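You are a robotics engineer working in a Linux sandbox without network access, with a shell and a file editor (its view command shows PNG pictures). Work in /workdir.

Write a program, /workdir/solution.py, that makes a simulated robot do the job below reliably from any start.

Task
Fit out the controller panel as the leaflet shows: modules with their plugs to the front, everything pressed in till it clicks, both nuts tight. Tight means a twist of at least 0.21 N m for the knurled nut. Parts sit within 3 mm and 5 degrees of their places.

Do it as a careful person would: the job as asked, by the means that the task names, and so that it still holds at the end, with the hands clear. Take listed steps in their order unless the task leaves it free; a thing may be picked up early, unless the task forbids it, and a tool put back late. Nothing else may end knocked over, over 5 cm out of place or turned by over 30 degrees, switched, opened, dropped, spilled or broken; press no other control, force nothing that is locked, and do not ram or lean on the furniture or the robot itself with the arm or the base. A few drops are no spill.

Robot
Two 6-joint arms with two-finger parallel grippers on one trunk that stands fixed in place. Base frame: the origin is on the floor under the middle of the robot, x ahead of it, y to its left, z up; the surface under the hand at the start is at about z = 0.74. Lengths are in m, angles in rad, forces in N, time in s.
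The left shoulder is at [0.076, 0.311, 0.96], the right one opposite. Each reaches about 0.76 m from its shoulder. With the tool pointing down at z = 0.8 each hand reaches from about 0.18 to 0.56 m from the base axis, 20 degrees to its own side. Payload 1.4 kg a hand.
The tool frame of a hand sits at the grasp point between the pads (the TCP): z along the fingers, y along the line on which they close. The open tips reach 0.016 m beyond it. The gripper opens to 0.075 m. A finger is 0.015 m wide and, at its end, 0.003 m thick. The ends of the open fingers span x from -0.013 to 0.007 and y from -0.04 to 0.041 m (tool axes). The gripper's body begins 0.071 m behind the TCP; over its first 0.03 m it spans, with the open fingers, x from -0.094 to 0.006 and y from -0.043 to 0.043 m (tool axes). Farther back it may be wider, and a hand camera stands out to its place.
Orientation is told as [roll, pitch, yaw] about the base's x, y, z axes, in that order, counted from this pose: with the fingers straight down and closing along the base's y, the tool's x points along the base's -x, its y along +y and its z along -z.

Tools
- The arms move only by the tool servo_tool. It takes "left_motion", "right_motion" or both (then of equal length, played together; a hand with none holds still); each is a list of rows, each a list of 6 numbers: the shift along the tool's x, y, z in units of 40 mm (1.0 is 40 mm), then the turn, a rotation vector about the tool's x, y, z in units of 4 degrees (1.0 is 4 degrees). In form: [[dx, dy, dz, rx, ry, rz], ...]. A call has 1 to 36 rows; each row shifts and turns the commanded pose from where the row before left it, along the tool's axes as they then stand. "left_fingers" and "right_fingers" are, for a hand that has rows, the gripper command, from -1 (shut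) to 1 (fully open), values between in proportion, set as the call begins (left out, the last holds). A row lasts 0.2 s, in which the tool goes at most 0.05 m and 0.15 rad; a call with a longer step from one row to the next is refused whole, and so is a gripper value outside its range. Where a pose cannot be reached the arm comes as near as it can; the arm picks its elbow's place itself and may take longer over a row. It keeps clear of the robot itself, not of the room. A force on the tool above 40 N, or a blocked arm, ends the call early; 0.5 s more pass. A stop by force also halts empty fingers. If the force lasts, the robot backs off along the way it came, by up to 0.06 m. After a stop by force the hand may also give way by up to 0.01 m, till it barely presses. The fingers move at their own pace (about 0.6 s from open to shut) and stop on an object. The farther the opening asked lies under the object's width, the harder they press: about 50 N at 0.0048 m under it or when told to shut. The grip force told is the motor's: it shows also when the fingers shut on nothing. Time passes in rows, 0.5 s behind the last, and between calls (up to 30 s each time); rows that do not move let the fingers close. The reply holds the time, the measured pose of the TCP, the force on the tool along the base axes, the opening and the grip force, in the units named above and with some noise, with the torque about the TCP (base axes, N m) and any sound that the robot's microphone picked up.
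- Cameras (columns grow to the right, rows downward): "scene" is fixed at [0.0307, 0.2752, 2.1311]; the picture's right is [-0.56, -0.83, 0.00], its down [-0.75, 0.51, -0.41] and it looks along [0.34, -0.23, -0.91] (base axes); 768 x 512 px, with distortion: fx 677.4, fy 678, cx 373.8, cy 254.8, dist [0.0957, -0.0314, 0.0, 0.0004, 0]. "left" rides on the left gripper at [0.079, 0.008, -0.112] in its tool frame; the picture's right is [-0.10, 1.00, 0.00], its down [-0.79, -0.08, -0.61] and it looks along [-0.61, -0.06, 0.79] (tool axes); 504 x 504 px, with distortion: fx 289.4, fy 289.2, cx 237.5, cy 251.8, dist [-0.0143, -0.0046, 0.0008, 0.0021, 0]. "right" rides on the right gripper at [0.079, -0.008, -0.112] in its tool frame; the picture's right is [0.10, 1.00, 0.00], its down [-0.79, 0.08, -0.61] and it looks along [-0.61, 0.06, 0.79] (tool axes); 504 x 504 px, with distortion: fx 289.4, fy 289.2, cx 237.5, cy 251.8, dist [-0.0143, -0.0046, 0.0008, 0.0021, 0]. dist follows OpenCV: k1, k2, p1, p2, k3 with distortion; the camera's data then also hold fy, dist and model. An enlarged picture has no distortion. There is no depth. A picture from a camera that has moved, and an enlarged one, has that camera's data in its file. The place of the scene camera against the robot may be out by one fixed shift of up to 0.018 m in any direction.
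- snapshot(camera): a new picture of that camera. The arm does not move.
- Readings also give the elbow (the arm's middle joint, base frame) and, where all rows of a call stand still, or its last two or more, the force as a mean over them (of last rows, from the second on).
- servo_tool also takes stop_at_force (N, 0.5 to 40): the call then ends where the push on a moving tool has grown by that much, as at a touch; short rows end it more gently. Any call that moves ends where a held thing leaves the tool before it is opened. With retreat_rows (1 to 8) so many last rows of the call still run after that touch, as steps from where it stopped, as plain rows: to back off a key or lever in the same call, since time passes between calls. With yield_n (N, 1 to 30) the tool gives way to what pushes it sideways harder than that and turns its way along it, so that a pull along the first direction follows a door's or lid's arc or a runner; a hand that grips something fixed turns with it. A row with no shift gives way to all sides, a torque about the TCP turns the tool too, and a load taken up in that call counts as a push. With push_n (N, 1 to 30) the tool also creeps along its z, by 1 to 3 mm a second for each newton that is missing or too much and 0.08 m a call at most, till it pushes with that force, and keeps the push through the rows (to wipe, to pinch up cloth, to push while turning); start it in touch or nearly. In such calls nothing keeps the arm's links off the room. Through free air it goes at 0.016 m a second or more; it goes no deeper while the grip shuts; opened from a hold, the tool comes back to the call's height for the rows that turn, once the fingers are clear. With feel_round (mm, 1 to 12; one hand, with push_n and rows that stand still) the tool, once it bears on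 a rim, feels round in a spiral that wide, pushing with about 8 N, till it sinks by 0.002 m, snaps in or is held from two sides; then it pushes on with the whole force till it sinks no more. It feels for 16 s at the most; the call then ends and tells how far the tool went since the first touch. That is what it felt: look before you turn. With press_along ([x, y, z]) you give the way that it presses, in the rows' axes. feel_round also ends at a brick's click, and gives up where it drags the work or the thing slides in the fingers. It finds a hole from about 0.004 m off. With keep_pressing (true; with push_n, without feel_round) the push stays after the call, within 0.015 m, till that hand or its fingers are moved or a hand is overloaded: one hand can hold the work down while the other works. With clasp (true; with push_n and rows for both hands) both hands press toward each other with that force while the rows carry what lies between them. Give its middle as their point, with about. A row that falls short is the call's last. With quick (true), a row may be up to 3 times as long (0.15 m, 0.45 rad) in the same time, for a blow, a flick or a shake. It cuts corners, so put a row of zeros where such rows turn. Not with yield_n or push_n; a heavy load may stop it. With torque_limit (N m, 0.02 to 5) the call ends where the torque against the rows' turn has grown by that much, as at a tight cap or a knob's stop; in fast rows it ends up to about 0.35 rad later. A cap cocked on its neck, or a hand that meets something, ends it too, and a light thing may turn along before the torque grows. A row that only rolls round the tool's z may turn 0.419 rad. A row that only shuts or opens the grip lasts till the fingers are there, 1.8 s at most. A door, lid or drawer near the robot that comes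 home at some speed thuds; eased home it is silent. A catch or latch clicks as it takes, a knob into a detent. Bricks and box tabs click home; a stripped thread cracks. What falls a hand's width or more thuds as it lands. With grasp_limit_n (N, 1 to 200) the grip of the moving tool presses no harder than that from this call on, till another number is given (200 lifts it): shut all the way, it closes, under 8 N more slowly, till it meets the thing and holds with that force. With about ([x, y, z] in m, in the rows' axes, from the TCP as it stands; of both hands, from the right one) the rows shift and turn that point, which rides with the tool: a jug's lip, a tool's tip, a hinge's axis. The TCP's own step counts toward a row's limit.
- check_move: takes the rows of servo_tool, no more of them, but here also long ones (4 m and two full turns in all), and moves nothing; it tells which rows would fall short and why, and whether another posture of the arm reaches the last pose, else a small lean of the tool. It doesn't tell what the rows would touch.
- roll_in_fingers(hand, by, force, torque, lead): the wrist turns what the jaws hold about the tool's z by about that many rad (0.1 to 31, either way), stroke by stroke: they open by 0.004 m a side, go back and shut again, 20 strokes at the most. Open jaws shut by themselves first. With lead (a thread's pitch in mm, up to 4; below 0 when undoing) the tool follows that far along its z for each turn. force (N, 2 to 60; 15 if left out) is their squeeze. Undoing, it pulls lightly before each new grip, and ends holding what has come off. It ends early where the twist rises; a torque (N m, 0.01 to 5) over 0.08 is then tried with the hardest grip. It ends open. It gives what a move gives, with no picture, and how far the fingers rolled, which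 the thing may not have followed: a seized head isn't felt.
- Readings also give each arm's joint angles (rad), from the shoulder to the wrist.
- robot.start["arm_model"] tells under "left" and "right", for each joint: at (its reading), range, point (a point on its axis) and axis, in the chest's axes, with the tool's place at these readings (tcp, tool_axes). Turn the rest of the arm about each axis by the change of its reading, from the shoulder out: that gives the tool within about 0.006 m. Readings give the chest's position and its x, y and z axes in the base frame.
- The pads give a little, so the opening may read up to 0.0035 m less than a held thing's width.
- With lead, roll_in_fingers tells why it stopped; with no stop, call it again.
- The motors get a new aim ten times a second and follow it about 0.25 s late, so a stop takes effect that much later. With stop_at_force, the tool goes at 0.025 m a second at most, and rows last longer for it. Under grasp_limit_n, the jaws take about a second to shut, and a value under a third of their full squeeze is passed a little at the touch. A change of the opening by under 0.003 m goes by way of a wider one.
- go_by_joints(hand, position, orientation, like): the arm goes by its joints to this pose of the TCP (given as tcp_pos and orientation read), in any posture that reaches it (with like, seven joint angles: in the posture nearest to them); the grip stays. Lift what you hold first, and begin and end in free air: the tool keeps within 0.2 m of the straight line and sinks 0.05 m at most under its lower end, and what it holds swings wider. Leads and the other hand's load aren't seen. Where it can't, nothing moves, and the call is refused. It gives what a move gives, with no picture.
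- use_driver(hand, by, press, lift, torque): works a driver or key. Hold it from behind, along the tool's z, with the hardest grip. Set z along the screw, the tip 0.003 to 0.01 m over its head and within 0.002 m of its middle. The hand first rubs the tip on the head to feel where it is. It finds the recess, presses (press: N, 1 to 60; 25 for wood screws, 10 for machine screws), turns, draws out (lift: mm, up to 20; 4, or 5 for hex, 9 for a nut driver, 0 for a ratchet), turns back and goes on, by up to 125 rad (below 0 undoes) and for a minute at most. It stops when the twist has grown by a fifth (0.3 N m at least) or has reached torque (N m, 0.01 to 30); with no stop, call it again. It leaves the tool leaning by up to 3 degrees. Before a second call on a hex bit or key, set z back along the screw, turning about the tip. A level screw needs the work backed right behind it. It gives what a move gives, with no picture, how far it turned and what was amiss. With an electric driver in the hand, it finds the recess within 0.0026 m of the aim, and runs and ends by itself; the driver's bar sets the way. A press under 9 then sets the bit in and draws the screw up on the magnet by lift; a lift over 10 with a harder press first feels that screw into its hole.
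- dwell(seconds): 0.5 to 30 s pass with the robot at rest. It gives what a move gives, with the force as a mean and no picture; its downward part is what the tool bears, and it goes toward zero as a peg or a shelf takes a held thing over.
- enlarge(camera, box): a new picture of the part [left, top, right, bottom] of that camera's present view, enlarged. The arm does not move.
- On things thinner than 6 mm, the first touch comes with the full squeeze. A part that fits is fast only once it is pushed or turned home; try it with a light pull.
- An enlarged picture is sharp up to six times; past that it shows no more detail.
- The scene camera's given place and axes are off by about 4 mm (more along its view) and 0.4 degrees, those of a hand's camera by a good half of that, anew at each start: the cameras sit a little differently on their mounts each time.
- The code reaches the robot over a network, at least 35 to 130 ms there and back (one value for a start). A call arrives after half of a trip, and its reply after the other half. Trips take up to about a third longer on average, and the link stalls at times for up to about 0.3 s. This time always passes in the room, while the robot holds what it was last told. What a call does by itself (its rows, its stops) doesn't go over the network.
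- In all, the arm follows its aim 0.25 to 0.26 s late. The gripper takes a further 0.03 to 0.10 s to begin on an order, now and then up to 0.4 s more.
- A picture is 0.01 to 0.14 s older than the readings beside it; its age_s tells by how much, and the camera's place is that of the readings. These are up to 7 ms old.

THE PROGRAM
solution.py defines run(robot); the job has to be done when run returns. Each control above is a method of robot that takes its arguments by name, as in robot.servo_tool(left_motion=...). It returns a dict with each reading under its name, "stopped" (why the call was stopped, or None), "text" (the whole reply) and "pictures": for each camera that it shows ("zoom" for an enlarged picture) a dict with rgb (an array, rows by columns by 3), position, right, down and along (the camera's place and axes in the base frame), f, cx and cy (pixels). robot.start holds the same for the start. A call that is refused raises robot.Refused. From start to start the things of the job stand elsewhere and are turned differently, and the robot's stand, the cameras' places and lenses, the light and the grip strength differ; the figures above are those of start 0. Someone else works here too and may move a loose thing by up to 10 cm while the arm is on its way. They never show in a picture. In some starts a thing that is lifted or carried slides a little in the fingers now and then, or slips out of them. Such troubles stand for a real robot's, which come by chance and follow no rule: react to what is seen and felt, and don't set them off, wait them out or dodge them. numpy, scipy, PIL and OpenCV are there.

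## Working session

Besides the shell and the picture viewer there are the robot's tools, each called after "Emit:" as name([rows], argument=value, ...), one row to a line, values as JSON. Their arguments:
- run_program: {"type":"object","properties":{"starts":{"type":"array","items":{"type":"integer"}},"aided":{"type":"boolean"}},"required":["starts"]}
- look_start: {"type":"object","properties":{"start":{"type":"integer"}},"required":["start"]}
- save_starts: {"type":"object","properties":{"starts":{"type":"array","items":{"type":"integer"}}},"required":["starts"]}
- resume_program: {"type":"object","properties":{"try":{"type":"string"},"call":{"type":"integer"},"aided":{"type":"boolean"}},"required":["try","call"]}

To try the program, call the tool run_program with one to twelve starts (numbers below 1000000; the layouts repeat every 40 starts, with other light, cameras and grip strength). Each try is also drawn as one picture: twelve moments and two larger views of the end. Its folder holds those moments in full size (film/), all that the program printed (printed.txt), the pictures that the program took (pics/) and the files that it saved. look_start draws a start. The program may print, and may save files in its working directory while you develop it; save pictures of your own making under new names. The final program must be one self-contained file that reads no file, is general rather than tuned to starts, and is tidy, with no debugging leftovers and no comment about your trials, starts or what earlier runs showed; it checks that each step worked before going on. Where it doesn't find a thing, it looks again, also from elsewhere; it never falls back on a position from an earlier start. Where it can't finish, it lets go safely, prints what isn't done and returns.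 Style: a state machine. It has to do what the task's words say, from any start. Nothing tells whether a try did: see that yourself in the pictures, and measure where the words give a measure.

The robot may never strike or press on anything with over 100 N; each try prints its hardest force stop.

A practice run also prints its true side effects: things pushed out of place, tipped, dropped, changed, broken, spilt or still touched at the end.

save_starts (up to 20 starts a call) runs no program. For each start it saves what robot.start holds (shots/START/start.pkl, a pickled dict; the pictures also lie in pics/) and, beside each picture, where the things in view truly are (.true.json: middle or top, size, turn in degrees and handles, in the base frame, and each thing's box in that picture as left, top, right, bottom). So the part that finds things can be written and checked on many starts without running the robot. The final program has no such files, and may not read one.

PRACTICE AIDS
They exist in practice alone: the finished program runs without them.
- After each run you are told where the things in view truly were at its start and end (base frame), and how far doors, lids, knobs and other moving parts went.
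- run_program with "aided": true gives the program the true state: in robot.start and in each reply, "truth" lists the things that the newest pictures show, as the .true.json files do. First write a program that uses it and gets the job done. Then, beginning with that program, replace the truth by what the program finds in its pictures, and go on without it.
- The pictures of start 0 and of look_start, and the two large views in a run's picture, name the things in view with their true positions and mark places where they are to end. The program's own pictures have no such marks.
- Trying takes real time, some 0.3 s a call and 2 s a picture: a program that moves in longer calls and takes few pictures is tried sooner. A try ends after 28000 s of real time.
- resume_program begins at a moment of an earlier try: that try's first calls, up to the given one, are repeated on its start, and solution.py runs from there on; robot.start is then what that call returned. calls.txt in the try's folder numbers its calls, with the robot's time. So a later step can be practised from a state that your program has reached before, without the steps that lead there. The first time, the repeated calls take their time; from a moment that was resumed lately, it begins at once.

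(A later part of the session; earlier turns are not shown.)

```bash
cd /workdir && cat src/e_hand.py && cat devtail.py
```

```text
# ---------------------------------------------------------------- the hands

CLEAR_Z = TABLE_Z + 0.125
SEEN, PLAIN = 0.55, 0.75
ASLANT = 15 * DEG


class Hand(Arm):
    """An arm with its gripper and its camera, among the things on the table."""

    def __init__(self, robot, side, things):
        super().__init__(robot, side)
        self.things = things
        self.way = 1 if side == "left" else -1
        self.lens = Picture(robot.start["pictures"][side])
        self.mount = inv(self.chain.pose(self.q)) @ self.lens.pose
        self.load = self.hold = None
        self.parked = False

    # ------------------------------------------------------------ seeing

    def picture(self, points=None, margin=22):
        """A picture from the hand's camera: the whole view, or enlarged around the points."""
        if points is None:
            return Picture(self.robot.snapshot(camera=self.side)["pictures"][self.side], self.pose @ self.mount)
        self.lens.pose = self.pose @ self.mount
        pixels = self.lens.project(points)
        low, high = pixels.min(0) - margin, pixels.max(0) + margin
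        side = np.clip((high - low).max(), 110, self.lens.size.min())
        corner = np.clip((low + high - side) / 2, 0, self.lens.size - side)
        reply = self.robot.enlarge(camera=self.side, box=[int(v) for v in np.r_[corner, corner + side]])
        return Picture(reply["pictures"]["zoom"], self.pose @ self.mount, np.sqrt(self.lens.size.min() / side))

    def close_up(self, part, *poses):
        return self.picture(np.vstack([apply(pose, part.shape.corners) for pose in poses]), 40)

    def calibrate(self):
        """Finds how the camera truly sits on the hand from its view of the fingers."""
        doubt = doubt_of(2.5, 0.25)
        for opening in (FULL_OPENING, 30):
            self.grip(opening)
            edges = finger_edges(self.opening * MM)
            picture = self.picture(apply(self.pose, edges.table[:, :3]), 10)
            picture.pose = self.mount
            fit = find_pose([picture], edges, np.eye(4), doubt, picture.eye, good=1)
            if fit.score > SEEN:
                self.mount, doubt = inv(fit.pose) @ self.mount, fit.doubt + doubt_of(0.2, 0.02)

    def in_front(self, thing, error):
        """What may hide a part of the thing from the camera, to which the table seems moved by an error."""
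        pose = self.pose
        others = [(gripper_shape(round(self.opening), False), pose, 0.6 * MM)]
        for other in self.things:
            if other is self.load and other is not thing:
                others.append((other.shape, pose @ self.hold, 0.8 * MM))
            elif other is not thing and other.pose is not None:
                others.append((other.shape, error @ other.pose, min(3 * MM, np.sqrt(other.doubt[0, 0])) - 0.2 * MM))
        return others

    def find(self, thing, picture, guess, doubt, point, error=np.eye(4)):
        picture.pose = self.pose @ self.mount
        return find_pose([picture], thing.shape, guess, doubt, point, self.in_front(thing, error))

    def sight(self, thing, picture, point=None):
        """Looks for a thing near its known pose and learns from it where the thing and the hand are."""
        point = thing.pose[:3, 3] if point is None else point
        doubt = self.doubt_at(point) + thing.doubt
        fit = self.find(thing, picture, thing.pose, doubt, point)
        if fit.score < SEEN and not thing.loose:
            fit = self.find(thing, picture, thing.pose, 6 * doubt, point)
        if fit.score < SEEN:
            return False
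        miss = gap_at(thing.pose, fit.pose, point)
        surprise = miss @ np.linalg.solve(doubt + fit.doubt, miss) / 25
        if surprise > 1 and thing.loose:
            thing.doubt = thing.doubt + np.outer(miss, miss)
        elif surprise > 1:
            self.doubt[:6, :6] += np.diag([2e-3, 3e-3, 3e-3, 9e-3, 6e-3, 6e-3]) ** 2 * min(surprise, 6)
        self.correct(thing, fit, point)
        return True

    def other_way_up(self, part, picture, pose):
        """A pose with the part another way up or round, if one fits the picture plainly better than this one."""
        picture.pose = self.pose @ self.mount
        middle = apply(pose, part.shape.solids[0][2].mean(0))
        fits = [fit_pose([picture], part.shape, pose @ flip, doubt_of(6, 3), self.in_front(part, np.eye(4)),
                         (14, 8, 4, 3), pivot=middle) for flip in lookalikes(part.kind)]
        merits = [fit.count * (fit.score - SEEN) for fit in fits]
        best = fits[np.argmax(merits)]
        return best.pose if max(merits) > merits[0] + 12 and best.score > PLAIN else None

    def sight_closely(self, part):
        """Sights a part in a close picture, and makes sure which way up and which way round it lies."""
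        picture = self.close_up(part, part.pose)
        seen = self.sight(part, picture)
        other = self.other_way_up(part, picture, part.pose)
        if other is not None:
            part.lies(other, doubt_of(2, 2))
        return seen or other is not None

    def sight_load(self, picture, slide, twist, error=np.eye(4), least=SEEN, rises=(0,)):
        """Finds how the load lies in the fingers, where it may have slid by so many mm and degrees.
        Where the opening is no wider than the load, its sides lie flat on the pads."""
        body = self.load.shape.solids[0][2]
        axis = self.hold[:3, np.abs(self.hold[1, :3]).argmax()]
        squaring = turn_between(axis * np.sign(axis[1]), np.eye(3)[1])
        flat = nudged(self.hold, np.r_[0, 0, 0, squaring], np.zeros(3))
        sides = apply(flat, body)[:, 1]
        pose = self.pose
        if self.opening < np.ptp(sides) / MM + 0.3 and (np.linalg.norm(squaring) < ASLANT or self.load.kind is not BAR):
            hold = frame((0, -sides.mean(), 0)) @ flat
            doubt = doubt_of((slide, 0.6, slide), (0.7, twist, 0.7), pose[:3, :3])
        else:
            hold, doubt = self.hold, doubt_of((slide, 1.5, slide), 2 * twist, pose[:3, :3])
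        fit = max((self.find(self.load, picture, raised(pose @ hold, rise * MM), doubt, pose[:3, 3], error)
                   for rise in rises), key=lambda fit: fit.score)
        if fit.score > least:
            self.hold = inv(pose) @ fit.pose
        return fit.score > least

    def search_load(self, picture, slide):
        """Finds the load in the fingers, also where it has slid far. The bar may have rolled, too."""
        if self.load.kind is not BAR:
            return self.sight_load(picture, slide, slide) or self.sight_load(picture, 8, 15)
        if self.sight_load(picture, slide, slide, least=PLAIN):
            return True
        rolled = self.other_way_up(self.load, picture, self.pose @ self.hold)
        if rolled is not None:
            self.hold = inv(self.pose) @ rolled
        return rolled is not None or self.sight_load(picture, 8, 15, rises=(-5, 0, 5, 10))

    @property
    def holds_firmly(self):
        """Whether the load lies squarely and deep enough in the fingers."""
        lowest = apply(inv(self.hold), PAD * MM)[:, 2].min()
        return self.load.kind is not BAR or abs(self.hold[1, 2]) < ASLANT and lowest < (BAR.height - 4.5) * MM

    def load_in_place(self):
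        """Where the load is against the panel, from one close picture; None if the picture doesn't show it."""
        part, panel = self.load, self.load.panel
        picture = self.close_up(part, self.pose @ self.hold, part.goal)
        fit = self.find(panel, picture, panel.pose, doubt_of(2, 0.6), part.goal[:3, 3])
        if fit.score < 0.75 * SEEN:
            return None
        error = fit.pose @ inv(panel.pose)
        if not self.sight_load(picture, 1, 1, error):
            self.sight_load(picture, 5, 8, error, 0.72)
        return inv(error) @ self.pose @ self.hold

    # ------------------------------------------------------------ moving

    def send(self, aims, opening=None, still=0, **options):
        self.parked = False
        super().send(aims, opening, still, **options)
        if self.load and ("left the tool" in self.stop or self.opening < 4):
            self.load = None
            raise Trouble("the part slipped out of the fingers")
        if self.stop:
            raise (Blocked if "blocked" in self.stop else Trouble)(self.stop)

    def grip(self, opening, **options):
        self.send(self.aim, opening, still=1, **options)

    def lift(self, height, speed=0.4):
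        self.glide([raised(self.pose, height * MM)], speed)

    def aloft(self, pose):
        """The pose, raised as far as needed for the gripper and its load to pass over all parts,
        and leaning farther where the arm would be too stretched up there."""
        points = gripper_shape(round(self.opening)).corners
        if self.load:
            points = np.vstack([points, apply(self.hold, self.load.shape.corners)])
        inward = unit(np.cross(UP, self.chain.points[0] - pose[:3, 3]))
        for lean in range(0, 31, 3):
            high = nudged(pose, np.r_[0, 0, 0, inward * lean * DEG])
            high = raised(high, max(0.0, CLEAR_Z - apply(high, points)[:, 2].min()))
            if self.postures(high)[2] > self.chain.straight + 0.35:
                break
        return high

    def travel(self, goal, opening=None, still=2):
        """Goes up and across, and then more slowly down to the goal."""
        self.adrift |= self.rows > 400 and not self.load
        first, last = self.aloft(self.pose), self.aloft(goal)
        ends = self.solve(np.array([first, last]))
        across = [self.aloft(self.pose_at(q, self.sense)) for q in np.linspace(*ends, 7)[1:-1]]
        if last[2, 3] - goal[2, 3] < 15 * MM:
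            self.glide([first] + across + [last, goal], opening=opening, still=still)
        else:
            self.glide([first] + across + [last], opening=opening)
            self.glide([goal], 0.6, still=still)

    def park(self):
        if not self.parked:
            self.travel(frame((0.2, 0.42 * self.way, 0.9)) @ leaning(0.9 * self.way, -10 * DEG), still=0)
            self.parked = True

    def look_at(self, point):
        """Goes to where the camera looks down on a point of the table; gives its picture."""
        outward = point[:2] - self.chain.points[0, :2]
        poses = np.array([frame((*(point[:2] - back * unit(outward)), height))
                          @ leaning(np.arctan2(outward[1], outward[0]), np.arctan2(back + 0.05, 0.33) - 25 * DEG)
                          for back, height in ((0.04, 0.92), (0.12, 0.92), (0.2, 0.91), (0.28, 0.9), (0.36, 0.89))])
        self.travel(poses[np.argmax(np.minimum(self.slack(poses), 0.15))], FULL_OPENING, still=3)
        return self.picture()

    def relax(self):
        """Takes the push off, so that nothing jumps when the fingers open."""
        rest = self.q + self.lag[:, 0]
        self.send([(self.aim + rest) / 2, rest])

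    def release(self, margin, step=(0, 0, 0)):
        """Opens the fingers by so many mm, while the tool gives way by a step."""
        self.load = None
        posture = self.q + np.linalg.solve(self.chain.jacobian(self.q, self.pose[:3, 3]), np.r_[step, 0, 0, 0])
        self.send(self.aims_for([posture]) if np.any(step) else self.aim, self.opening + margin, still=1)


class Descent:
    """A short way straight down onto a pose of the tool. It is run again and again in the same manner,
    so that the joints' friction errs alike each time and the miss that was seen can be taken out."""

    SPOTS = np.mgrid[-16:17, -16:17].transpose(1, 2, 0) * 0.25 * MM

    def __init__(self, hand, goal, point):
        self.hand, self.point = hand, point
        self.path = hand.solve(np.array([raised(goal, height * MM) for height in (14, 10, 6, 2, -2)]))
        self.jacobian = hand.chain.jacobian(self.path[-1], point)
        travel = self.path[-1] - self.path[0]
        leftward = self.jacobian[:2].T @ [np.sin(self.path[-1, 0]), np.cos(self.path[-1, 0])]
        way = np.sign(np.where(np.abs(travel) > 6e-3, travel, leftward + travel))
        rest, width = hand.lag.T
        self.lead = self.friction = rest + width * way
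        self.swing = way * (2 * width + np.where(np.abs(travel) > 6e-3, 0, 8e-3))
        self.runs = 0
        # For each spot near the goal, the odds that the hole is truly there; and the spot to try next.
        self.odds = np.exp(-(self.SPOTS ** 2 / (1.3 * MM, 0.9 * MM) / (2.6 * MM, 1.8 * MM)).sum(-1))
        self.spot = np.zeros(2)

    def pushing(self, force, torque=(0, 0, 0), step=(0, 0, 0)):
        """The aim at which the tool, moved on by a step, pushes with this force."""
        return (self.path[-1] + self.lead + np.linalg.solve(self.jacobian, np.r_[step, 0, 0, 0])
                + self.hand.bend(self.path[-1], force, self.point, torque))

    def run(self, force=3.0):
        hand, top = self.hand, self.path[0] + self.lead
        rising = [hand.q + hand.lag[:, 0], (hand.q + self.path[0]) / 2 + self.lead - 0.7 * self.swing]
        hand.send(rising[self.runs == 0:] + [top - self.swing, top - self.swing, top - self.swing / 3]
                  + list(self.path + self.lead) + [self.pushing(-share * force * UP) for share in (0.5, 1)])
        self.runs += 1

    def take_out(self, miss):
        """Notes that the part didn't go in at this miss, and aims the next run at the likeliest spot."""
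        self.odds *= 1 - 0.9 * np.exp(-(np.linalg.norm(self.SPOTS - miss[:2], axis=-1) / MM) ** 4)
        self.spot = self.SPOTS.reshape(-1, 2)[ndimage.gaussian_filter(self.odds, 2.5).argmax()]
        error = np.r_[miss[:2] - self.spot, 0, miss[3:]] * (0.9 if self.runs < 2 else 0.7)
        offset = self.jacobian @ (self.lead - self.friction) - error
        limit = np.repeat([14 * MM, 9 * DEG], 3)
        self.lead = self.friction + np.linalg.solve(self.jacobian, np.clip(offset, -limit, limit))

    def press(self, force, step, steer=(0, 0), wiggle=0.0, twist=0.0):
        """Pushes down with a force that swells and ebbs again, while the tool moves on by a step.
        It steers and wiggles sideways by so many newtons, and twists to and fro by so many newton metres."""
        swell = np.r_[0, 0.25, 0.5, 0.75, 0.95, [1, 0.92] * (4 if wiggle else 1), 1]
        aims = []
        for i, (grown, share) in enumerate(zip(swell, np.linspace(0, 1, len(swell)))):
            sway = wiggle * (share < 1) * np.array([np.sin(1.25 * i), 0.7 * np.sin(0.75 * i)])
            aims.append(self.pushing((*(np.multiply(steer, 1 - share) + sway), -4 - (force - 4) * grown),
                                     UP * twist * np.sin(0.9 * i) * (share < 1), np.multiply(step, min(1, i / 3))))
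        aims += [self.pushing(-ebb * UP, step=step) for ebb in np.linspace(force, 3, 4)[1:]]
        with contextlib.suppress(Blocked):
            self.hand.send(aims)


class Strokes:
    """Turns a nut by swinging the leaning gripper clockwise about its stud, over the widest free arc."""

    OPENING = 48
    FIRM = 0.55

    def __init__(self, hands, nut, terrain):
< truncated lines 284-293 >
...es[free & (runs == np.bincount(runs[free], minlength=1).argmax())]
            spare = max(0, len(arc) - 21) // 2
            arcs.append((len(arc) - 2 * spare - lean / 4, hand, arc[spare:len(arc) - spare]))
        _, self.hand, self.arc = max(arcs, key=lambda entry: entry[0])
        self.lead = np.zeros(6)

    def start(self, height):
        return raised(self.arc[0], height * MM)

    def line_up(self, height):
        """Brings the open fingers to the start of the arc, unless they are there."""
        if np.linalg.norm(gap(self.hand.pose, self.start(height))[:3]) > 4.5 * MM:
            self.hand.glide([self.start(height)], 0.2)

    def turn(self, height):
        """One stroke on the nut at so many mm over its seat, with a grip that slips once the nut is down."""
        hand = self.hand
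        postures = hand.solve(raised(self.arc[1:], height * MM))
        aims = hand.aims_for(postures) + [hand.bend(q, -1.5 * UP, self.axis) for q in postures]
        hand.send([hand.aim, *aims], 0, grasp_limit_n=12)

    def go_back(self, height):
        """Opens the fingers and swings them back to the start of the arc."""
        hand = self.hand
        done = 1 + int(np.argmin([np.linalg.norm(gap(pose, hand.pose)[3:]) for pose in self.arc]))
        back = [*raised(self.arc[:done][::-1], (height + 3) * MM), self.start(height + 1.5), self.start(height)]
        postures = hand.solve(np.array(back))
        aims = hand.aims_for(postures) + np.linspace(0, 1, len(back))[:, None] * self.lead
        hand.send([hand.aim, *aims], self.OPENING, grasp_limit_n=200)
        self.lead = np.clip(self.lead + 0.6 * np.clip(postures[-1] - hand.q, -0.01, 0.01), -0.02, 0.02)

    def tighten(self):
        """Twists the nut ever harder with the full grip; gives the twist that it has stood twice running."""
        hand = self.hand
        hand.send(hand.aim, 0, still=3)
        first, asked, twists = hand.pose, 0.6, [0.0, 0.0]
        while min(twists[-2:]) < self.FIRM and len(twists) < 30 and gap(first, hand.pose)[5] > -45 * DEG:
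            if hand.opening < 22:
                return 0.0
            rest, width = hand.lag.T
            rates = np.linalg.solve(hand.chain.jacobian(hand.q, self.axis), np.r_[0, 0, 0, -UP])
            bend = hand.bend(hand.q, (0, 0, 0), self.axis, -asked * UP)
            before = hand.pose
            hand.send([hand.q + rest + width * np.clip(rates / 0.15, -1, 1) + bend] * 2)
            lever = hand.pose[:3, 3] - self.axis
            twists.append((hand.reading("wrist_torque") + np.cross(lever, hand.reading("wrist_force")))[2])
            if_stalled = twists[-1] - 15 * gap(before, hand.pose)[5]
            asked = min(asked + min(0.75 - twists[-1], 1.2 - if_stalled, 0.2), 1.5)
        hand.relax()
        return min(twists[-2:])


# ======== development instrumentation (not part of the final program)
import pickle as _pickle, time as _time, traceback as _tb
_LOG = open('log.txt', 'w'); _REC = []; _N = [0]; _T = [0.0]; _LOOKS = []
np.set_printoptions(precision=1, suppress=True, linewidth=220)
def log(*a):
    print(f'[{_N[0]} {_T[0]:.0f}s]', *a, file=_LOG, flush=True)
def md(v): return np.r_[v[:3] * 1e3, v[3:] / DEG]
def pr(T): return np.r_[T[:3, 3] * 1e3, turn_of(T[:3, :3]) / DEG]
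_STD = ('t:', 'left_', 'right_', 'chest ', 'left joints', 'right joints')
class Spy:
    def __init__(s, robot): s._r = robot; s.start = robot.start; s.Refused = robot.Refused
    def __getattr__(s, name):
        def call(**k):
            r = getattr(s._r, name)(**k); _N[0] += 1; _T[0] = r.get('t', _T[0])
            for shot in r.get('pictures', {}).values(): shot['call'] = _N[0]
            _REC.append((name, k, {a: b if a != 'pictures' else {c: {e: f for e, f in d.items() if e != 'rgb'} for c, d in b.items()} for a, b in r.items()}))
            extra = [l for l in r['text'].split('\n') if l and not l.startswith(_STD + ('stops so far',))]
            if (extra and name not in ('snapshot', 'enlarge')) or r['stopped']: log('   >>', name, r['stopped'], ' | '.join(extra)[:400])
            return r
        return call
_pinit = Picture.__init__
def _pi(self, shot, *a, **k):
    _pinit(self, shot, *a, **k); self.call = shot.get('call', 0)
Picture.__init__ = _pi
_find = find_pose
def find_pose(pictures, shape, guess, doubt, pivot, others=(), **k):
    t = _time.process_time(); f = _find(pictures, shape, guess, doubt, pivot, others, **k)
    name = next((th.name for th in _THINGS if th.shape is shape), '?')
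    own = apply(inv(guess), pivot)
    log(f'   fit#{len(_LOOKS)} {name} {f.score:.2f}/{f.count} d', md(np.r_[apply(f.pose, own) - pivot, gap(guess, f.pose)[3:]]), 'prior', md(np.sqrt(np.diag(doubt))), 'post', md(np.sqrt(np.diag(f.doubt))) if f.doubt is not None else None, f'{_time.process_time() - t:.1f}s')
    _LOOKS.append(dict(name=name, pics=[(p.call, p.pose.copy(), p.grain) for p in pictures], shape=(shape.solids, shape.edges), guess=guess, doubt=doubt, pivot=pivot, pose=f.pose, score=f.score, post=f.doubt, others=[(o.solids, T, s) for o, T, s in others]))
    return f
_correct = Arm.correct; _FIX = []
def _co(self, thing, fit, point):
    _FIX.append(dict(side=self.side, name=thing.name, q=self.q.copy(), sense=self.sense.copy(), seen=inv(self.pose) @ fit.pose, pose=thing.pose.copy(), post=fit.doubt, point=point, call=_N[0], aim=self.aim.copy()))
    return _correct(self, thing, fit, point)
Arm.correct = _co
_THINGS = []
_hinit = Hand.__init__
def _hi(self, robot, side, things):
    global _THINGS
    _THINGS = things; _hinit(self, robot, side, things)
Hand.__init__ = _hi
def _desc(m, part):
    if m is None: return 'NONE'
    G = m.target @ m.held; lean = np.degrees(np.arccos(-G[2, 2])); hd = lambda T: np.degrees(np.arctan2(-T[0, 1], T[1, 1]))
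    tip = apply(m.held, FINGER_TIP * MM) / MM
    return (f"{m.hand.side} lean {lean:.0f} " + (f"from {hd(part.pose @ m.entry):.0f} " if part.pose is not None else '') + f"to {hd(G):.0f} tip {tip.round(0)} skew {np.degrees(np.linalg.norm(gap(m.entry, m.held)[3:])):.0f} "
            + (f'seat dz {(m.target[2, 3] - part.goal[2, 3]) / MM:.0f}' if np.linalg.norm(m.target[:2, 3] - part.goal[:2, 3]) < .01 else f'stand {pr(m.target)}') + f' cost {m.cost:.1f}')
def _wrap(name):
    inner = getattr(Job, name)
    def state(self):
        log(f'== {name}', self.part.name if self.part else ''); _STATE[:] = self, name
        t = _time.process_time(); nxt = inner(self); h = self.hand
        if name in ('survey', 'find', 'tour', 'look_around'):
            log('   ', ' | '.join(f'{th.name} {None if th.pose is None else pr(th.pose).round(0)}' for th in self.things if name == 'survey' or th is self.part or th.pose is None))
        if name in ('plan', 'carry'): log('   ', self.part.name, _desc(self.move, self.part))
        if nxt == self.drag: log('    tug', self.tug.hand.side, 'tool', pr(self.tug.tool), 'hooked', self.tug.hooked, 'spot', self.tug.spot * 1e3, 'way', self.tug.way * 1e3, 'cost', round(self.tug.cost, 1), 'bar', pr(self.part.pose))
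        if name in ('fitted', 'calibrate'): log('    errors', *[(a.side[0], (a.offsets(a.q, 0.) * 1e3).round(), (a.errors[18:] * 1e3).round()) for a in self.hands])
        if name == 'drag' and self.part.pose is not None: log('    bar now', pr(self.part.pose))
        if name == 'land' and self.miss is not None: log('    miss', md(self.miss), 'F', h.reading('wrist_force'))
        if name == 'push': log('    read', md(self.part.off_seat(h.pose @ h.hold)))
        if name == 'push' and h.heard('snap'): h.load_in_place()
        if name == 'regrip' and h.load: log('    regripped', round(h.opening, 1), 'depth', round(64 - apply(inv(h.hold), PAD * MM)[:, 2].min() * 1e3, 1), 'miss', md(self.miss))
        if name == 'pick' and h.load: log('    opening', round(h.opening, 1), 'hold vs plan', pr(self.move.held @ h.hold))
        if name in ('screw', 'reach_nut') and self.heights: log('    height', round(self.heights[-1], 2), 'start err', md(gap(self.strokes.start(self.heights[-1]), h.pose)))
        if name == 'check' and self.part.pose is not None: log('    off seat', md(self.part.off_seat(self.part.pose)))
        if _time.process_time() - t > 4: log(f'    cpu {_time.process_time() - t:.0f}s')
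        if _T[0] > _LIMIT[0]: raise SystemExit
        return nxt
    state.__name__ = name; setattr(Job, name, state)
_finish = Job.finish
def _skip(self):
    if not self.waiting or self.panel.pose is None or not _SKIP: return _finish(self)
    log('!!!! GIVING UP on', self.waiting[0].name); print('gave up on', self.waiting[0].name)
    self.tries.clear(); h = self.hand
    if h is not None:
        with contextlib.suppress(Trouble):
            if h.load: self.set_down()
        with contextlib.suppress(Trouble):
            h.load = None; h.send(h.q + h.lag[:, 0], min(h.opening + 12, 75), grasp_limit_n=200); h.glide([h.aloft(raised(h.pose, .03))], .5)
    p = self.waiting.pop(0)
    self.waiting[:] = [o for o in self.waiting if not (p.kind is MODULE and o.kind is PLUG and o.colour == p.colour)]
    return self.choose
_skip.__name__ = 'finish'; Job.finish = _skip
for _n, _f in list(vars(Job).items()):
    if callable(_f) and getattr(_f, '__code__', None) is not None and _f.__code__.co_argcount == 1 and _n not in ('run', 'scene_view', 'measure_nut', 'way_home') and not _n.startswith('_'): _wrap(_n)
_search = search
def search(view, thing, known, upset=False):
    f = _search(view, thing, known, upset); log(f'   search {thing.name} {f.score:.2f}', *([] if f.pose is None or not upset else [f.count, (f.pose[:3, 3] * 1e3).round(), 'up', (f.pose[2, :3] * 100).round()])); return f
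_lip = Hand.load_in_place
def _li(self):
    p = _lip(self); log('    in place', None if p is None else md(self.load.off_seat(p))); return p
Hand.load_in_place = _li
_tight = Strokes.tighten
def _ti(self):
    h = self.hand; n = len(_REC); ok = _tight(self); s = h.side
    log('    tighten', round(ok, 2), 'head', [round(np.degrees(r[s + '_orientation'][2]), 1) for _, _, r in _REC[n:]], 'open', [round(r[s + '_opening'] * 1e3, 1) for _, _, r in _REC[n:]], 'Tz', [r[s + '_wrist_torque'][2] for _, _, r in _REC[n:]]); return ok
Strokes.tighten = _ti
_dp = Descent.press
def _pp(self, force, step, steer=(0, 0), wiggle=0.0, twist=0.0):
    h = self.hand; a = h.pose; _dp(self, force, step, steer, wiggle, twist)
    W = np.linalg.solve(h.chain.jacobian(h.q, self.point).T, (h.aim - h.q - self.lead) * STIFFNESS)
    log(f'    pressed {h.side[0]} lean {np.degrees(np.arccos(-a[2, 2])):.0f} asked {force:.1f} step', np.asarray(step) * 1e3, 'got', W[:3], 'moved', md(gap(a, h.pose)))
Descent.press = _pp
_sh = Job.still_home
def _shm(self, part):
    ok = _sh(self, part); log('    still home', part.name, ok, None if part.pose is None else md(part.off_seat(part.pose))); return ok
Job.still_home = _shm
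_sc = Hand.sight_closely
def _scl(self, part):
    a = part.pose; ok = _sc(self, part)
    if np.linalg.norm(gap(a, part.pose)[3:]) > .5: log('    ATTITUDE changed', md(gap(a, part.pose)))
    return ok
Hand.sight_closely = _scl
_tr = Trouble.__init__
def _tro(self, *a): _tr(self, *a); log('    TROUBLE', *a)
Trouble.__init__ = _tro
_LIMIT = [620]; _SKIP = True
def _start_number(robot):
    p = np.array(robot.start['pictures']['scene']['position'])
    return next((n for n, q in _STARTS.items() if np.linalg.norm(p - q) < 1e-3), None)
_survey = Job.calibrate
def _sv(self):
    nxt = _survey(self); n = _start_number(self.robot); keep = _PLAN.get(n)
    if keep is not None and len(self.waiting) == 20: self.waiting[:] = [self.waiting[i] for i in keep]
    return nxt
_sv.__name__ = 'calibrate'; Job.calibrate = _sv
_run = run
def run(robot):
    try: _run(Spy(robot))
    except SystemExit: print('dev time limit')
    except Exception: log(_tb.format_exc()); print(_tb.format_exc()[-600:])
    finally: _pickle.dump(dict(start={a: b for a, b in robot.start.items() if a != 'pictures'}, rec=_REC, looks=_LOOKS, fix=_FIX), open('rec.pkl', 'wb'))
# ---- deliberate drops (practice only)
_DROPPED = set(); _STATE = [None, None]
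_hsend = Hand.send
def _ds(self, aims, opening=None, still=0, **k):
    job, state = _STATE; aims = np.array(aims).reshape(-1, 6)
    if self.load and job is not None and _DROPS and _start_number(job.robot) in _DROPS and id(self.load) not in _DROPPED and len(aims) > 3:
        rng = np.random.default_rng(_start_number(job.robot) * 100 + job.parts.index(self.load) + _SEED)
        where = 'pick' if rng.random() < .45 else 'later'
        if state == 'pick' and where == 'pick' or state in ('hover', 'set_down'):
            _DROPPED.add(id(self.load)); n = max(1, int(len(aims) * (rng.uniform(.4, 1) if state == 'pick' else rng.uniform(.15, .6))))
            Arm.send(self, aims[:n]); log('    DROP', self.load.name, state, pr(self.pose @ self.hold))
            Arm.send(self, aims[n - 1], self.opening + 3.5, still=1)
            return _hsend(self, aims[n - 1], 0, still=3)
    return _hsend(self, aims, opening, still, **k)
Hand.send = _ds
# ---- toss practice: every part that is ready to go to its seat is dropped again somewhere
_TOSS = globals().get('_TOSS', set()); _TOSSED = [0]
_carry = Job.carry
def _toss(self):
    nxt = _carry(self); n = _start_number(self.robot)
    if n not in _TOSS or nxt != self.hover: return nxt
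    h, part = self.hand, self.part; _TOSSED[0] += 1; rng = np.random.default_rng(n * 1000 + _TOSSED[0] + _SEED)
    log('    TOSS-OK', part.name, dict(self.tries)); self.tries.clear(); self.failures.clear(); self.tugs.clear()
    want = rng.choice([0, 90, 90, 130]) * (part.kind is NUT); best = None; here = h.pose
    near = [t for t in self.fixtures + [self.panel] if t.pose is not None and t.pose[1, 3] * h.way > -.1]
    for k in range(400):
        xy = np.array([rng.uniform(.42, .7), h.way * rng.uniform(.15, .38)])
        if part.kind is MODULE and rng.random() < .7:
            t = near[rng.integers(len(near))]; xy = apply(t.pose, t.shape.skin[rng.integers(len(t.shape.skin))])[:2] + rng.normal(0, .012, 2)
            if xy[1] * h.way < .14: continue
        out = xy - h.chain.points[0, :2]
        T = frame((*xy, TABLE_Z + rng.uniform(.13, .16) if part.kind is MODULE else TABLE_Z + rng.uniform(.05, .13))) @ leaning(np.arctan2(out[1], out[0]) + rng.uniform(-.6, .6), rng.uniform(-50, 65) * DEG if want else np.arctan2(-here[2, 0], -here[2, 2]) + rng.normal(0, .1))
        if want: T = T @ yawed(rng.uniform(-1.5, 1.5))
        if not np.isfinite(strain(h, T[None], 45, self.planner.terrain))[0] or h.slack(T) < .15: continue
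        c = abs(tilt_of(T @ h.hold) / DEG - want) * (want > 0)
        if best is None or c < best[0]: best = c, T
    h.travel(best[1]); log('    DROP', part.name, pr(h.pose @ h.hold), 'tilt', round(tilt_of(h.pose @ h.hold) / DEG))
    Arm.send(h, h.aim, h.opening + 3.5, still=1)
    if len(self.waiting) > 1 and part.kind is MODULE: self.waiting.append(self.waiting.pop(0))
    _hsend(h, h.aim, 0, still=3)
_toss.__name__ = 'carry'; Job.carry = _toss
```

```bash
cd /workdir && sed -n 283,296p src/e_hand.py && cat src/d_arm.py
```

```text
    def __init__(self, hands, nut, terrain):
        self.axis = nut.goal[:3, 3]
        arcs = []
        for hand, lean in itertools.product(hands, range(15, 46, 5)):
            tool = leaning(0, lean * DEG)
            x, _, z = apply(tool, PAD).T
            grip = shift(-x[np.abs(z - z.min() - 7) < 5].mean(), 0, 3.5 - z.min()) @ tool
            poses = np.array([nut.goal @ yawed(heading * DEG) @ grip for heading in np.arange(120, -121, -7.5)])
            free = np.isfinite(strain(hand, poses, self.OPENING, terrain)) & (hand.slack(raised(poses, 9 * MM)) > 0.14)
            runs = ndimage.label(free)[0]
            arc = poses[free & (runs == np.bincount(runs[free], minlength=1).argmax())]
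            spare = max(0, len(arc) - 21) // 2
            arcs.append((len(arc) - 2 * spare - lean / 4, hand, arc[spare:len(arc) - spare]))
        _, self.hand, self.arc = max(arcs, key=lambda entry: entry[0])


# ---------------------------------------------------------------- the arms

JOINTS = [0, 1, 3, 4, 5, 6]
STIFFNESS = np.array([80.0, 80.0, 80.0, 10.0, 10.0, 10.0])
FULL_OPENING = 75.0


class Trouble(Exception):
    """A move was cut short, or the load was lost."""


class Blocked(Trouble):
    """The tool fell too far behind its aim."""


class Chain:
    """The kinematics of one arm, for one posture or for many at a time."""

    def __init__(self, model, chest):
        self.zero = np.array(model["at"])[JOINTS]
        self.low, self.high = np.array(model["range"])[JOINTS].T
        self.points = apply(chest, np.array(model["point"])[JOINTS])
        self.axes = unit(np.array(model["axis"])[JOINTS] @ chest[:3, :3].T)
        self.tool = chest @ frame(model["tcp"], Rotation.from_matrix(np.transpose(model["tool_axes"])).as_matrix())
        self.centre = self.points[5] + self.axes[5] * ((self.points[4] - self.points[5]) @ self.axes[5])
        self.straight = self.zero[2] - angle_about(self.axes[1], *np.diff(self.points[1:4], axis=0))
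        self.twists = np.zeros((6, 4, 4))
        self.twists[:, :3, :3] = np.cross(np.eye(3), self.axes[:, None, :])
        self.twists[:, :3, 3] = np.cross(self.points, self.axes)

    def forward(self, q):
        """The tool's pose, a point on each joint's axis, and these axes."""
        angles = (q - self.zero)[..., None, None]
        steps = np.eye(4) + np.sin(angles) * self.twists + (1 - np.cos(angles)) * (self.twists @ self.twists)
        T = np.broadcast_to(np.eye(4), steps.shape[:-3] + (4, 4))
        points, axes = [], []
        for i in range(6):
            points.append(T[..., :3, :3] @ self.points[i] + T[..., :3, 3])
            axes.append(T[..., :3, :3] @ self.axes[i])
            T = T @ steps[..., i, :, :]
        return T @ self.tool, np.stack(points, -2), np.stack(axes, -2)

    def pose(self, q):
        return self.forward(q)[0]

    def jacobian(self, q, point):
        _, points, axes = self.forward(q)
        return np.c_[np.cross(axes, point - points), axes].T

    def inverse(self, goals, least_bend=0.0):
        """The postures with the elbow up that reach the goals, or that stretch toward them."""
        base, shoulder, elbow, wrist = self.points[:4]
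        upright, across, _, _, hinge, spindle = self.axes
        moved = goals @ inv(self.tool)
        R = moved[..., :3, :3]
        centre = R @ self.centre + moved[..., :3, 3] - base
        swing = angle_about(upright, self.centre - base, centre)
        pointing = turned_about(upright, -swing, R @ spindle)
        side = np.sign(np.cross(hinge, spindle) @ across)
        nod = side * (np.arcsin(np.clip(pointing @ across, -1, 1)) - np.arcsin(spindle @ across))
        pitch = angle_about(across, turned_about(hinge, nod, spindle), pointing)
        level = (turned_about(upright, swing, across)[..., None, :] @ R)[..., 0, :]
        roll = angle_about(spindle, level, turned_about(hinge, -nod, across))
        reach = (turned_about(upright, -swing, centre) + base - shoulder
                 - turned_about(across, pitch, self.centre - wrist))
        upper, lower = elbow - shoulder, wrist - elbow
        cosine = (((reach * reach).sum(-1) - upper @ upper - lower @ lower)
                  / (2 * np.linalg.norm(upper) * np.linalg.norm(lower)))
        fold = np.arccos(np.clip(cosine, -1, np.cos(least_bend))) - angle_about(across, upper, lower)
        lift = angle_about(across, upper + turned_about(across, fold, lower), reach)
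        middle = (self.low + self.high) / 2
        return middle + wrapped(self.zero + np.stack([swing, lift, fold, pitch - lift - fold, nod, roll], -1) - middle)

    def slack(self, q):
        """How far (rad) a posture is from the joints' ends and from a straight elbow."""
        return np.minimum(np.minimum(q - self.low, self.high - q).min(-1), (q[..., 2] - self.straight - 0.2) / 2)

    def levers(self, q):
        """How hard the arm's weight bears on each joint, in rough measure."""
        _, points, axes = self.forward(q)
        masses = np.stack([points[..., 2, :], points[..., 3, :], self.pose(q)[..., :3, 3]], -2)
        weights = np.array([[0, 0, 0], [1, 1.6, 0.5], [0, 1.6, 0.5], [0, 0, 2], [0, 0, 2], [0, 0, 2]])
        arms = masses[..., None, :, :] - points[..., :, None, :]
        return (np.cross(axes[..., :, None, :], arms)[..., 2] * weights).sum(-1)


class Arm:
    """Drives one arm through its soft, sticky joints and tracks how far it truly lies from its readings."""

    def __init__(self, robot, side):
        self.robot, self.side = robot, side
        start = robot.start
        self.chain = Chain(start["arm_model"][side], frame(start["chest position"]))
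        self.q = self.chain.zero
        self.sense = np.zeros(6)
        self.sounds = []
        self.popped = False
        self.take(start)
        self.aim = self.q.copy()
        self.adrift, self.rows = False, 0
        # For each joint: how far it rests from its aim, and how far it trails that aim when it moves.
        self.lag = np.c_[np.zeros(6), [5, 14, 10, 9, 7, 6]] * 1e-3
        self.lag_doubt = np.array([np.diag([8e-3, 0.4 * width]) ** 2 for width in self.lag[:, 1]])
        # The errors of the readings: each joint's offset, play and sag, then a shift of the whole arm.
        self.errors = np.zeros(21)
        self.doubt = np.diag(np.r_[[20, 25, 25, 50, 50, 50], [4, 1.5, 1.5, 2, 3, 3], [0, 15, 15, 30, 20, 0],
                                   [12, 12, 4]] * 1e-3) ** 2

    def take(self, reply):
        """Notes the readings of a reply."""
        self.reply = reply
        self.stop = reply.get("stopped") or ("out of reach" if "out of reach" in reply.get("text", "") else "")
        self.stop = self.stop or ("the elbow has snapped through" if self.overstretched else "")
        self.sounds.append(str(reply.get("heard")))
        self.popped |= "pop" in self.sounds[-1]
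        turned = Rotation.from_euler("xyz", self.reading("orientation")).as_matrix()
        q = self.chain.inverse(frame(self.reading("tcp_pos"), turned @ TOOL_DOWN))
        self.sense = np.clip(self.sense + (q - self.q) / 2.5e-3, -1, 1)
        self.q = q

    def reading(self, name):
        return np.array(self.reply[f"{self.side}_{name}"], float)

    def heard(self, sound):
        return any(sound in sounds for sounds in self.sounds)

    @property
    def opening(self):
        return float(self.reading("opening")) / MM

    @property
    def overstretched(self):
        return self.reading("joint angles")[JOINTS[2]] < self.chain.straight

    def offsets(self, q, sense):
        offset, play, sag = self.errors[:18].reshape(3, 6)
        return offset + play * sense + sag * self.chain.levers(q)

    def pose_at(self, q, sense):
        return frame(self.errors[18:]) @ self.chain.pose(q + self.offsets(q, sense))

    @property
    def pose(self):
        """Where the tool truly is."""
        return self.pose_at(self.q, self.sense)

    def postures(self, goals, least_bend=0.0):
        """The joints' true angles with the tool at the goals."""
        return self.chain.inverse(frame(-self.errors[18:]) @ goals, least_bend)

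    def solve(self, goals, sense=0.0):
        """The readings at which the tool would truly be at the goals, or as near as the joints allow."""
        true = self.postures(goals, max(0.05, 0.2 + self.offsets(self.q, 0.0)[2]))
        q = true - self.offsets(true - self.offsets(true, sense), sense)
        return np.clip(q, self.chain.low + 0.02, self.chain.high - 0.02)

    def slack(self, goals):
        """How easily the tool gets to the goals; below 0 where it doesn't."""
        return self.chain.slack(self.postures(goals))

    def sensitivity(self, point):
        """How the errors move what the hand carries at this point."""
        jacobian = self.chain.jacobian(self.q + self.offsets(self.q, self.sense), point - self.errors[18:])
        return np.hstack([jacobian, jacobian * self.sense, jacobian * self.chain.levers(self.q), np.eye(6, 3)])

    def doubt_at(self, point):
        slopes = self.sensitivity(point)
        return slopes @ self.doubt @ slopes.T

    def correct(self, thing, fit, point):
        """Shares the gap between where a thing was expected and where it was seen between arm and thing."""
        seen = inv(self.pose) @ fit.pose
        own = apply(inv(thing.pose), point)
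        slopes = self.sensitivity(point)
        before = slopes @ self.doubt @ slopes.T + thing.doubt
        gain = self.doubt @ slopes.T @ np.linalg.inv(before)
        left = thing.doubt @ np.linalg.inv(before)
        miss = gap_at(thing.pose, fit.pose, point)
        thing.pose = nudged(thing.pose, left @ miss, point) if thing.loose else thing.pose
        for _ in range(3):
            now = self.pose @ seen
            self.errors -= gain @ np.r_[apply(now, own) - apply(thing.pose, own), gap(thing.pose, now)[3:]]
        self.doubt = self.doubt - gain @ (before - fit.doubt) @ gain.T
        if thing.loose:
            thing.pose = self.pose @ seen
            thing.doubt = thing.doubt - left @ (before - fit.doubt) @ left.T

    def bend(self, q, force, point, torque=(0, 0, 0)):
        """How far the aim must lie beyond a posture for the tool to push with this force at a point."""
        return self.chain.jacobian(q, point).T @ np.r_[force, torque] / STIFFNESS

    def aims_for(self, postures):
        """Aims that lead the joints through the postures, each ahead by its joint's friction."""
        rest, width = self.lag.T
        lead = np.clip((self.aim - self.q - rest) / width, -1, 1)
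        aims, last = [], self.q
        for q in postures:
            lead = np.clip(lead + (q - last) / 3e-3, -1, 1)
            aims.append(q + rest + width * lead)
            last = q
        return np.array(aims)

    def send(self, aims, opening=None, still=0, **options):
        """Plays the aims, one a row, in as few calls as may be."""
        aims = np.array(aims).reshape(-1, 6)
        aims[:, 2] = np.maximum(aims[:, 2], self.chain.straight + 0.14)
        rows, at = [], self.chain.pose(self.aim)
        for goal in self.chain.pose(aims):
            step = gap(at, goal)
            pieces = 1 + int(max(np.linalg.norm(step[:3]) / 0.048, np.linalg.norm(step[3:]) / 0.145))
            for piece in [between(at, goal, (i + 1) / pieces) for i in range(pieces)]:
                local = inv(at) @ piece
                rows.append(np.r_[local[:3, 3] / 0.04, turn_of(local[:3, :3]) / (4 * DEG)].tolist())
                at = piece
        rows += [[0.0] * 6] * still
        if opening is not None:
            options[f"{self.side}_fingers"] = float(np.clip(2 * opening / FULL_OPENING - 1, -1, 1))
        before = self.q
        for first in range(0, len(rows), 36):
            self.take(self.robot.servo_tool(**{f"{self.side}_motion": rows[first:first + 36]}, **options))
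            if self.stop:
                break
        self.aim = self.q.copy() if self.stop else aims[-1]
        self.adrift |= bool(self.stop)
        self.rows += len(rows)
        travel = np.abs(self.q - before).sum()
        self.doubt[:6, :6] += np.diag([1, 1, 1, 2, 2, 2]) ** 2 * (0.6e-3 ** 2 + 2e-3 ** 2 * travel)
        self.doubt[18:, 18:] += np.eye(3) * (0.1e-3 ** 2 + 0.6e-3 ** 2 * travel)
        self.lag_doubt[:, 0, 0] += 0.5e-3 ** 2 + 4e-3 ** 2 * travel

    def glide(self, poses, speed=1.0, opening=None, still=0):
        """Moves through free air along the poses, easing in and out, and learns how the joints trail."""
        poses = [self.pose] + list(poses)
        fine = [self.pose]
        for a, b in zip(poses, poses[1:]):
            step = gap(a, b)
            pieces = 1 + int(max(np.linalg.norm(step[:3]) / 0.02, np.linalg.norm(step[3:]) / 0.1))
            fine += [between(a, b, (i + 1) / pieces) for i in range(pieces)]
        path = self.solve(np.array(fine), self.sense)
        heading = np.clip(self.sense + (path[-1] - path[max(-3, -len(path))]) / 2.5e-3, -1, 1)
        path += np.linspace(0, self.offsets(self.q, self.sense) - self.offsets(self.q, heading), len(path))
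        steps = np.array([gap(a, b) for a, b in zip(fine, fine[1:])])
        effort = np.max([np.linalg.norm(steps[:, :3], axis=1) / 0.04, np.linalg.norm(steps[:, 3:], axis=1) / 0.12,
                         np.abs(np.diff(path, axis=0)).max(1) / 0.13], axis=0)
        marks = np.r_[0, np.cumsum(effort + 1e-9)]
        count = int(np.ceil(marks[-1] / speed + 2 * min(1.0, 4 * marks[-1]) + 0.5))
        pace = np.minimum(np.minimum(np.arange(count) + 0.7, count - 0.6 - np.arange(count)), 2.0)
        at = np.cumsum(pace) / pace.sum() * marks[-1]
        postures = np.transpose([np.interp(at, marks, joint) for joint in path.T])
        tail = postures[-1] - np.vstack([self.q, postures])[max(-4, -count - 1)]
        self.send(self.aims_for(postures), opening, still)
        due = self.aim - self.lag[:, 0]
        behind = np.linalg.norm(gap(self.chain.pose(self.q), self.chain.pose(due)).reshape(2, 3), axis=1)
        if self.adrift:
            self.anchor()
        elif np.abs(due - self.q).max() > 0.07 and (behind > (15 * MM, 3.5 * DEG)).any():
            self.adrift = True
            raise Blocked("the arm was held up")
        else:
            self.learn_lag(tail)

    def anchor(self):
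        """After a stop or many rows the robot's aim is a little off: sets it to a known one again."""
        pose = self.chain.pose(self.aim)
        orientation = Rotation.from_matrix(pose[:3, :3] @ TOOL_DOWN).as_euler("xyz")
        with contextlib.suppress(self.robot.Refused):
            self.take(self.robot.go_by_joints(hand=self.side, position=pose[:3, 3].tolist(),
                                              orientation=orientation.tolist(),
                                              like=np.insert(self.aim, 2, 0).tolist()))
            self.adrift, self.rows = bool(self.stop), 0

    def fold_back(self):
        """Bends an overstretched elbow the right way again."""
        self.aim = self.q + (0, -0.45, 0.6, -0.15, 0, 0)
        self.anchor()

    def learn_lag(self, tail):
        for joint in np.flatnonzero(np.abs(tail) > 6e-3):
            row = np.array([1.0, np.sign(tail[joint])])
            doubt = self.lag_doubt[joint]
            gain = doubt @ row / (row @ doubt @ row + 2.5e-3 ** 2)
            self.lag[joint] += gain * np.clip(self.aim[joint] - self.q[joint] - row @ self.lag[joint], -0.02, 0.02)
            self.lag[joint, 1] = max(self.lag[joint, 1], 2e-3)
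            self.lag_doubt[joint] = doubt - np.outer(gain, row @ doubt)
```

```bash
cd /workdir && grep -n "out of reach" runs/021_start15/log.txt | head -3 | cut -c1-420; grep -n -B14 -A12 -m1 "out of reach" runs/021_start15/log.txt | cut -c1-200; grep -c "out of reach" runs/0{17,18,19,21}_start*/log.txt | grep -v ":0"
```

```text
154:[138 220s]    >> servo_tool None right hand out of reach, approached as far as the arm can: row 6 (row 6: the arm would meet the robot's body; short by 0.005 m and 0.0 rad)
155:[138 220s]     TROUBLE out of reach
160:[143 227s]    >> servo_tool None right hand out of reach, approached as far as the arm can: row 6 (row 6: the arm would meet the robot's body; short by 0.005 m and 0.0 rad)
140-[126 192s]    search red module 0.70 84 [363. 122. 768.] up [-100.   -1.   -0.]
141-[126 192s]     red module [363. 122. 768.  47.  81. -47.]
142-[126 192s] == choose red module
143-[126 192s] == plan red module
144-[126 192s]     red module right lean 55 from 120 to 150 tip [-8.  0. 37.] skew 0 stand [ 360. -120.  740.    0.    0.  -30.] cost 4.8
145-[126 192s] == approach red module
146-[130 207s]    fit#27 red module 0.98/79 d [-0.6  3.8  1.8  0.8 -0.5  0.6] prior [8.3 8.3 4.7 1.3 1.2 2.2] post [0.6 0.5 0.8 0.4 0.4 0.5] 0.0s
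147-[130 207s] == pick red module
148-[132 209s]    fit#28 red module 0.91/179 d [-0.2 -0.6 -0.3 -0.1 -0.1 -0.2] prior [5.1 4.9 1.8 0.8 0.8 1.1] post [0.2 0.2 0.3 0.2 0.2 0.2] 0.0s
149-[136 214s]    fit#29 red module 0.86/173 d [-0.1  0.2  1.5  0.   0.2 -0.1] prior [1.6 2.6 3.  2.6 1.6 0.7] post [0.2 0.2 0.2 0.2 0.2 0.4] 0.0s
150-[136 214s]     opening 27.4 hold vs plan [-1.1 -0.  -0.3  0.1  0.1 -0.2]
151-[136 214s] == carry red module
152-[136 214s]     red module NONE
153-[136 214s] == set_down red module
154:[138 220s]    >> servo_tool None right hand out of reach, approached as far as the arm can: row 6 (row 6: the arm would meet the robot's body; short by 0.005 m and 0.0 rad)
155-[138 220s]     TROUBLE out of reach
156-[138 220s] == recover red module
157-[141 224s] == carry red module
158-[141 224s]     red module NONE
159-[141 224s] == set_down red module
160-[143 227s]    >> servo_tool None right hand out of reach, approached as far as the arm can: row 6 (row 6: the arm would meet the robot's body; short by 0.005 m and 0.0 rad)
161-[143 227s]     TROUBLE out of reach
162-[143 227s] == recover red module
163-[146 230s] == carry red module
164-[146 230s]     red module NONE
165-[146 230s] == set_down red module
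166-[148 233s]    >> servo_tool None right hand out of reach, approached as far as the arm can: row 6 (row 6: the arm would meet the robot's body; short by 0.005 m and 0.0 rad)
runs/018_start1/log.txt:4
runs/018_start9/log.txt:8
runs/019_start13/log.txt:2
runs/019_start9/log.txt:2
runs/021_start15/log.txt:94
```

```bash
cd /workdir && grep -h "approached as far" runs/0*_start*/log.txt | sed -e 's/.*servo_tool//' -e 's/row [0-9]*/row N/g' -e 's/rows [0-9, -]*/rows N/g' | cut -c1-200 | sort | uniq -c | sort -rn | head -20; for r in 018_start1 018_start9 019_start13 019_start9; do echo $r; grep -B3 "approached as far" runs/$r/log.txt | grep -E "==|approached" | cut -c1-180 | head -4; done
```

```text
      9  None right hand out of reach, approached as far as the arm can: row N (row N: the arm would meet the robot's body; short by 0.005 m and 0.0 rad)
      7  None right hand out of reach, approached as far as the arm can: row N (row N: the arm would meet the robot's body; short by 0.006 m and 0.0 rad)
      7  None right hand out of reach, approached as far as the arm can: row N (row N: the arm would meet the robot's body; short by 0.004 m and 0.0 rad)
      7  None left hand out of reach, approached as far as the arm can: row N (row N: the arm can't take that pose from this posture; short by 0.0 m and 0.052 rad)
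      5  None right hand out of reach, approached as far as the arm can: row N (row N: the arm would meet the robot's body; short by 0.007 m and 0.0 rad)
      4  None right hand out of reach, approached as far as the arm can: row N (row N: the arm would meet the robot's body; short by 0.011 m and 0.0 rad)
      4  None right hand out of reach, approached as far as the arm can: row N (row N: the arm would meet the robot's body; short by 0.01 m and 0.0 rad)
      4  None right hand out of reach, approached as far as the arm can: row N (row N: the arm would meet the robot's body; short by 0.009 m and 0.0 rad)
      3  None right hand out of reach, approached as far as the arm can: row N (row N: the arm would meet the robot's body; short by 0.008 m and 0.0 rad)
      2  None right hand out of reach, approached as far as the arm can: row N (row N: the arm would meet the robot's body; short by 0.003 m and 0.0 rad)
      2  None right hand out of reach, approached as far as the arm can: row N (row N: the arm can't take that pose from this posture; short by 0.0 m and 0.07 rad)
      2  None left hand out of reach, approached as far as the arm can: row N (row N: the arm can't take that pose from this posture; short by 0.0 m and 0.07 rad)
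      1  None right hand out of reach, approached as far as the arm can: row N (row N: the arm would meet the robot's body; short by 0.016 m and 0.0 rad)
      1  None right hand out of reach, approached as far as the arm can: row N (row N: the arm would meet the robot's body; short by 0.013 m and 0.0 rad)
      1  None right hand out of reach, approached as far as the arm can: row N (row N: joint 4 at its end (1 is at the shoulder); short by 0.016 m and 0.07 rad)
      1  None right hand out of reach, approached as far as the arm can: row N (row N: joint 3, 4 at its end (1 is at the shoulder); short by 0.019 m and 0.0 rad)
      1  None left hand out of reach, approached as far as the arm can: row N (row N: the arm would meet the robot's body; short by 0.022 m and 0.0 rad)
      1  None left hand out of reach, approached as far as the arm can: row N (row N: the arm is stretched; short by 0.042 m and 0.052 rad)
      1  None left hand out of reach, approached as far as the arm can: row N (row N: the arm is stretched; short by 0.039 m and 0.017 rad)
      1  None left hand out of reach, approached as far as the arm can: row N (row N: the arm is stretched; short by 0.029 m and 0.017 rad)
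018_start1
[776 1314s] == screw brass nut
[779 1323s]    >> servo_tool None left hand out of reach, approached as far as the arm can: row 1 (row 1: the arm can't take that pose from this posture; short by 0.0 m and 0.07 ra
[821 1464s] == screw brass nut
[823 1472s]    >> servo_tool None left hand out of reach, approached as far as the arm can: row 1 (row 1: the arm can't take that pose from this posture; short by 0.0 m and 0.052 r
018_start9
[735 1238s] == screw brass nut
[737 1245s]    >> servo_tool None left hand out of reach, approached as far as the arm can: row 1 (row 1: the arm can't take that pose from this posture; short by 0.0 m and 0.052 r
[780 1384s] == screw brass nut
[782 1392s]    >> servo_tool None left hand out of reach, approached as far as the arm can: row 1 (row 1: the arm can't take that pose from this posture; short by 0.0 m and 0.052 r
019_start13
[488 855s] == screw brass nut
[491 865s]    >> servo_tool None left hand out of reach, approached as far as the arm can: row 1 (row 1: the arm can't take that pose from this posture; short by 0.0 m and 0.07 rad
019_start9
[361 727s] == screw brass nut
[363 735s]    >> servo_tool None left hand out of reach, approached as far as the arm can: row 1 (row 1: the arm can't take that pose from this posture; short by 0.0 m and 0.052 ra
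```

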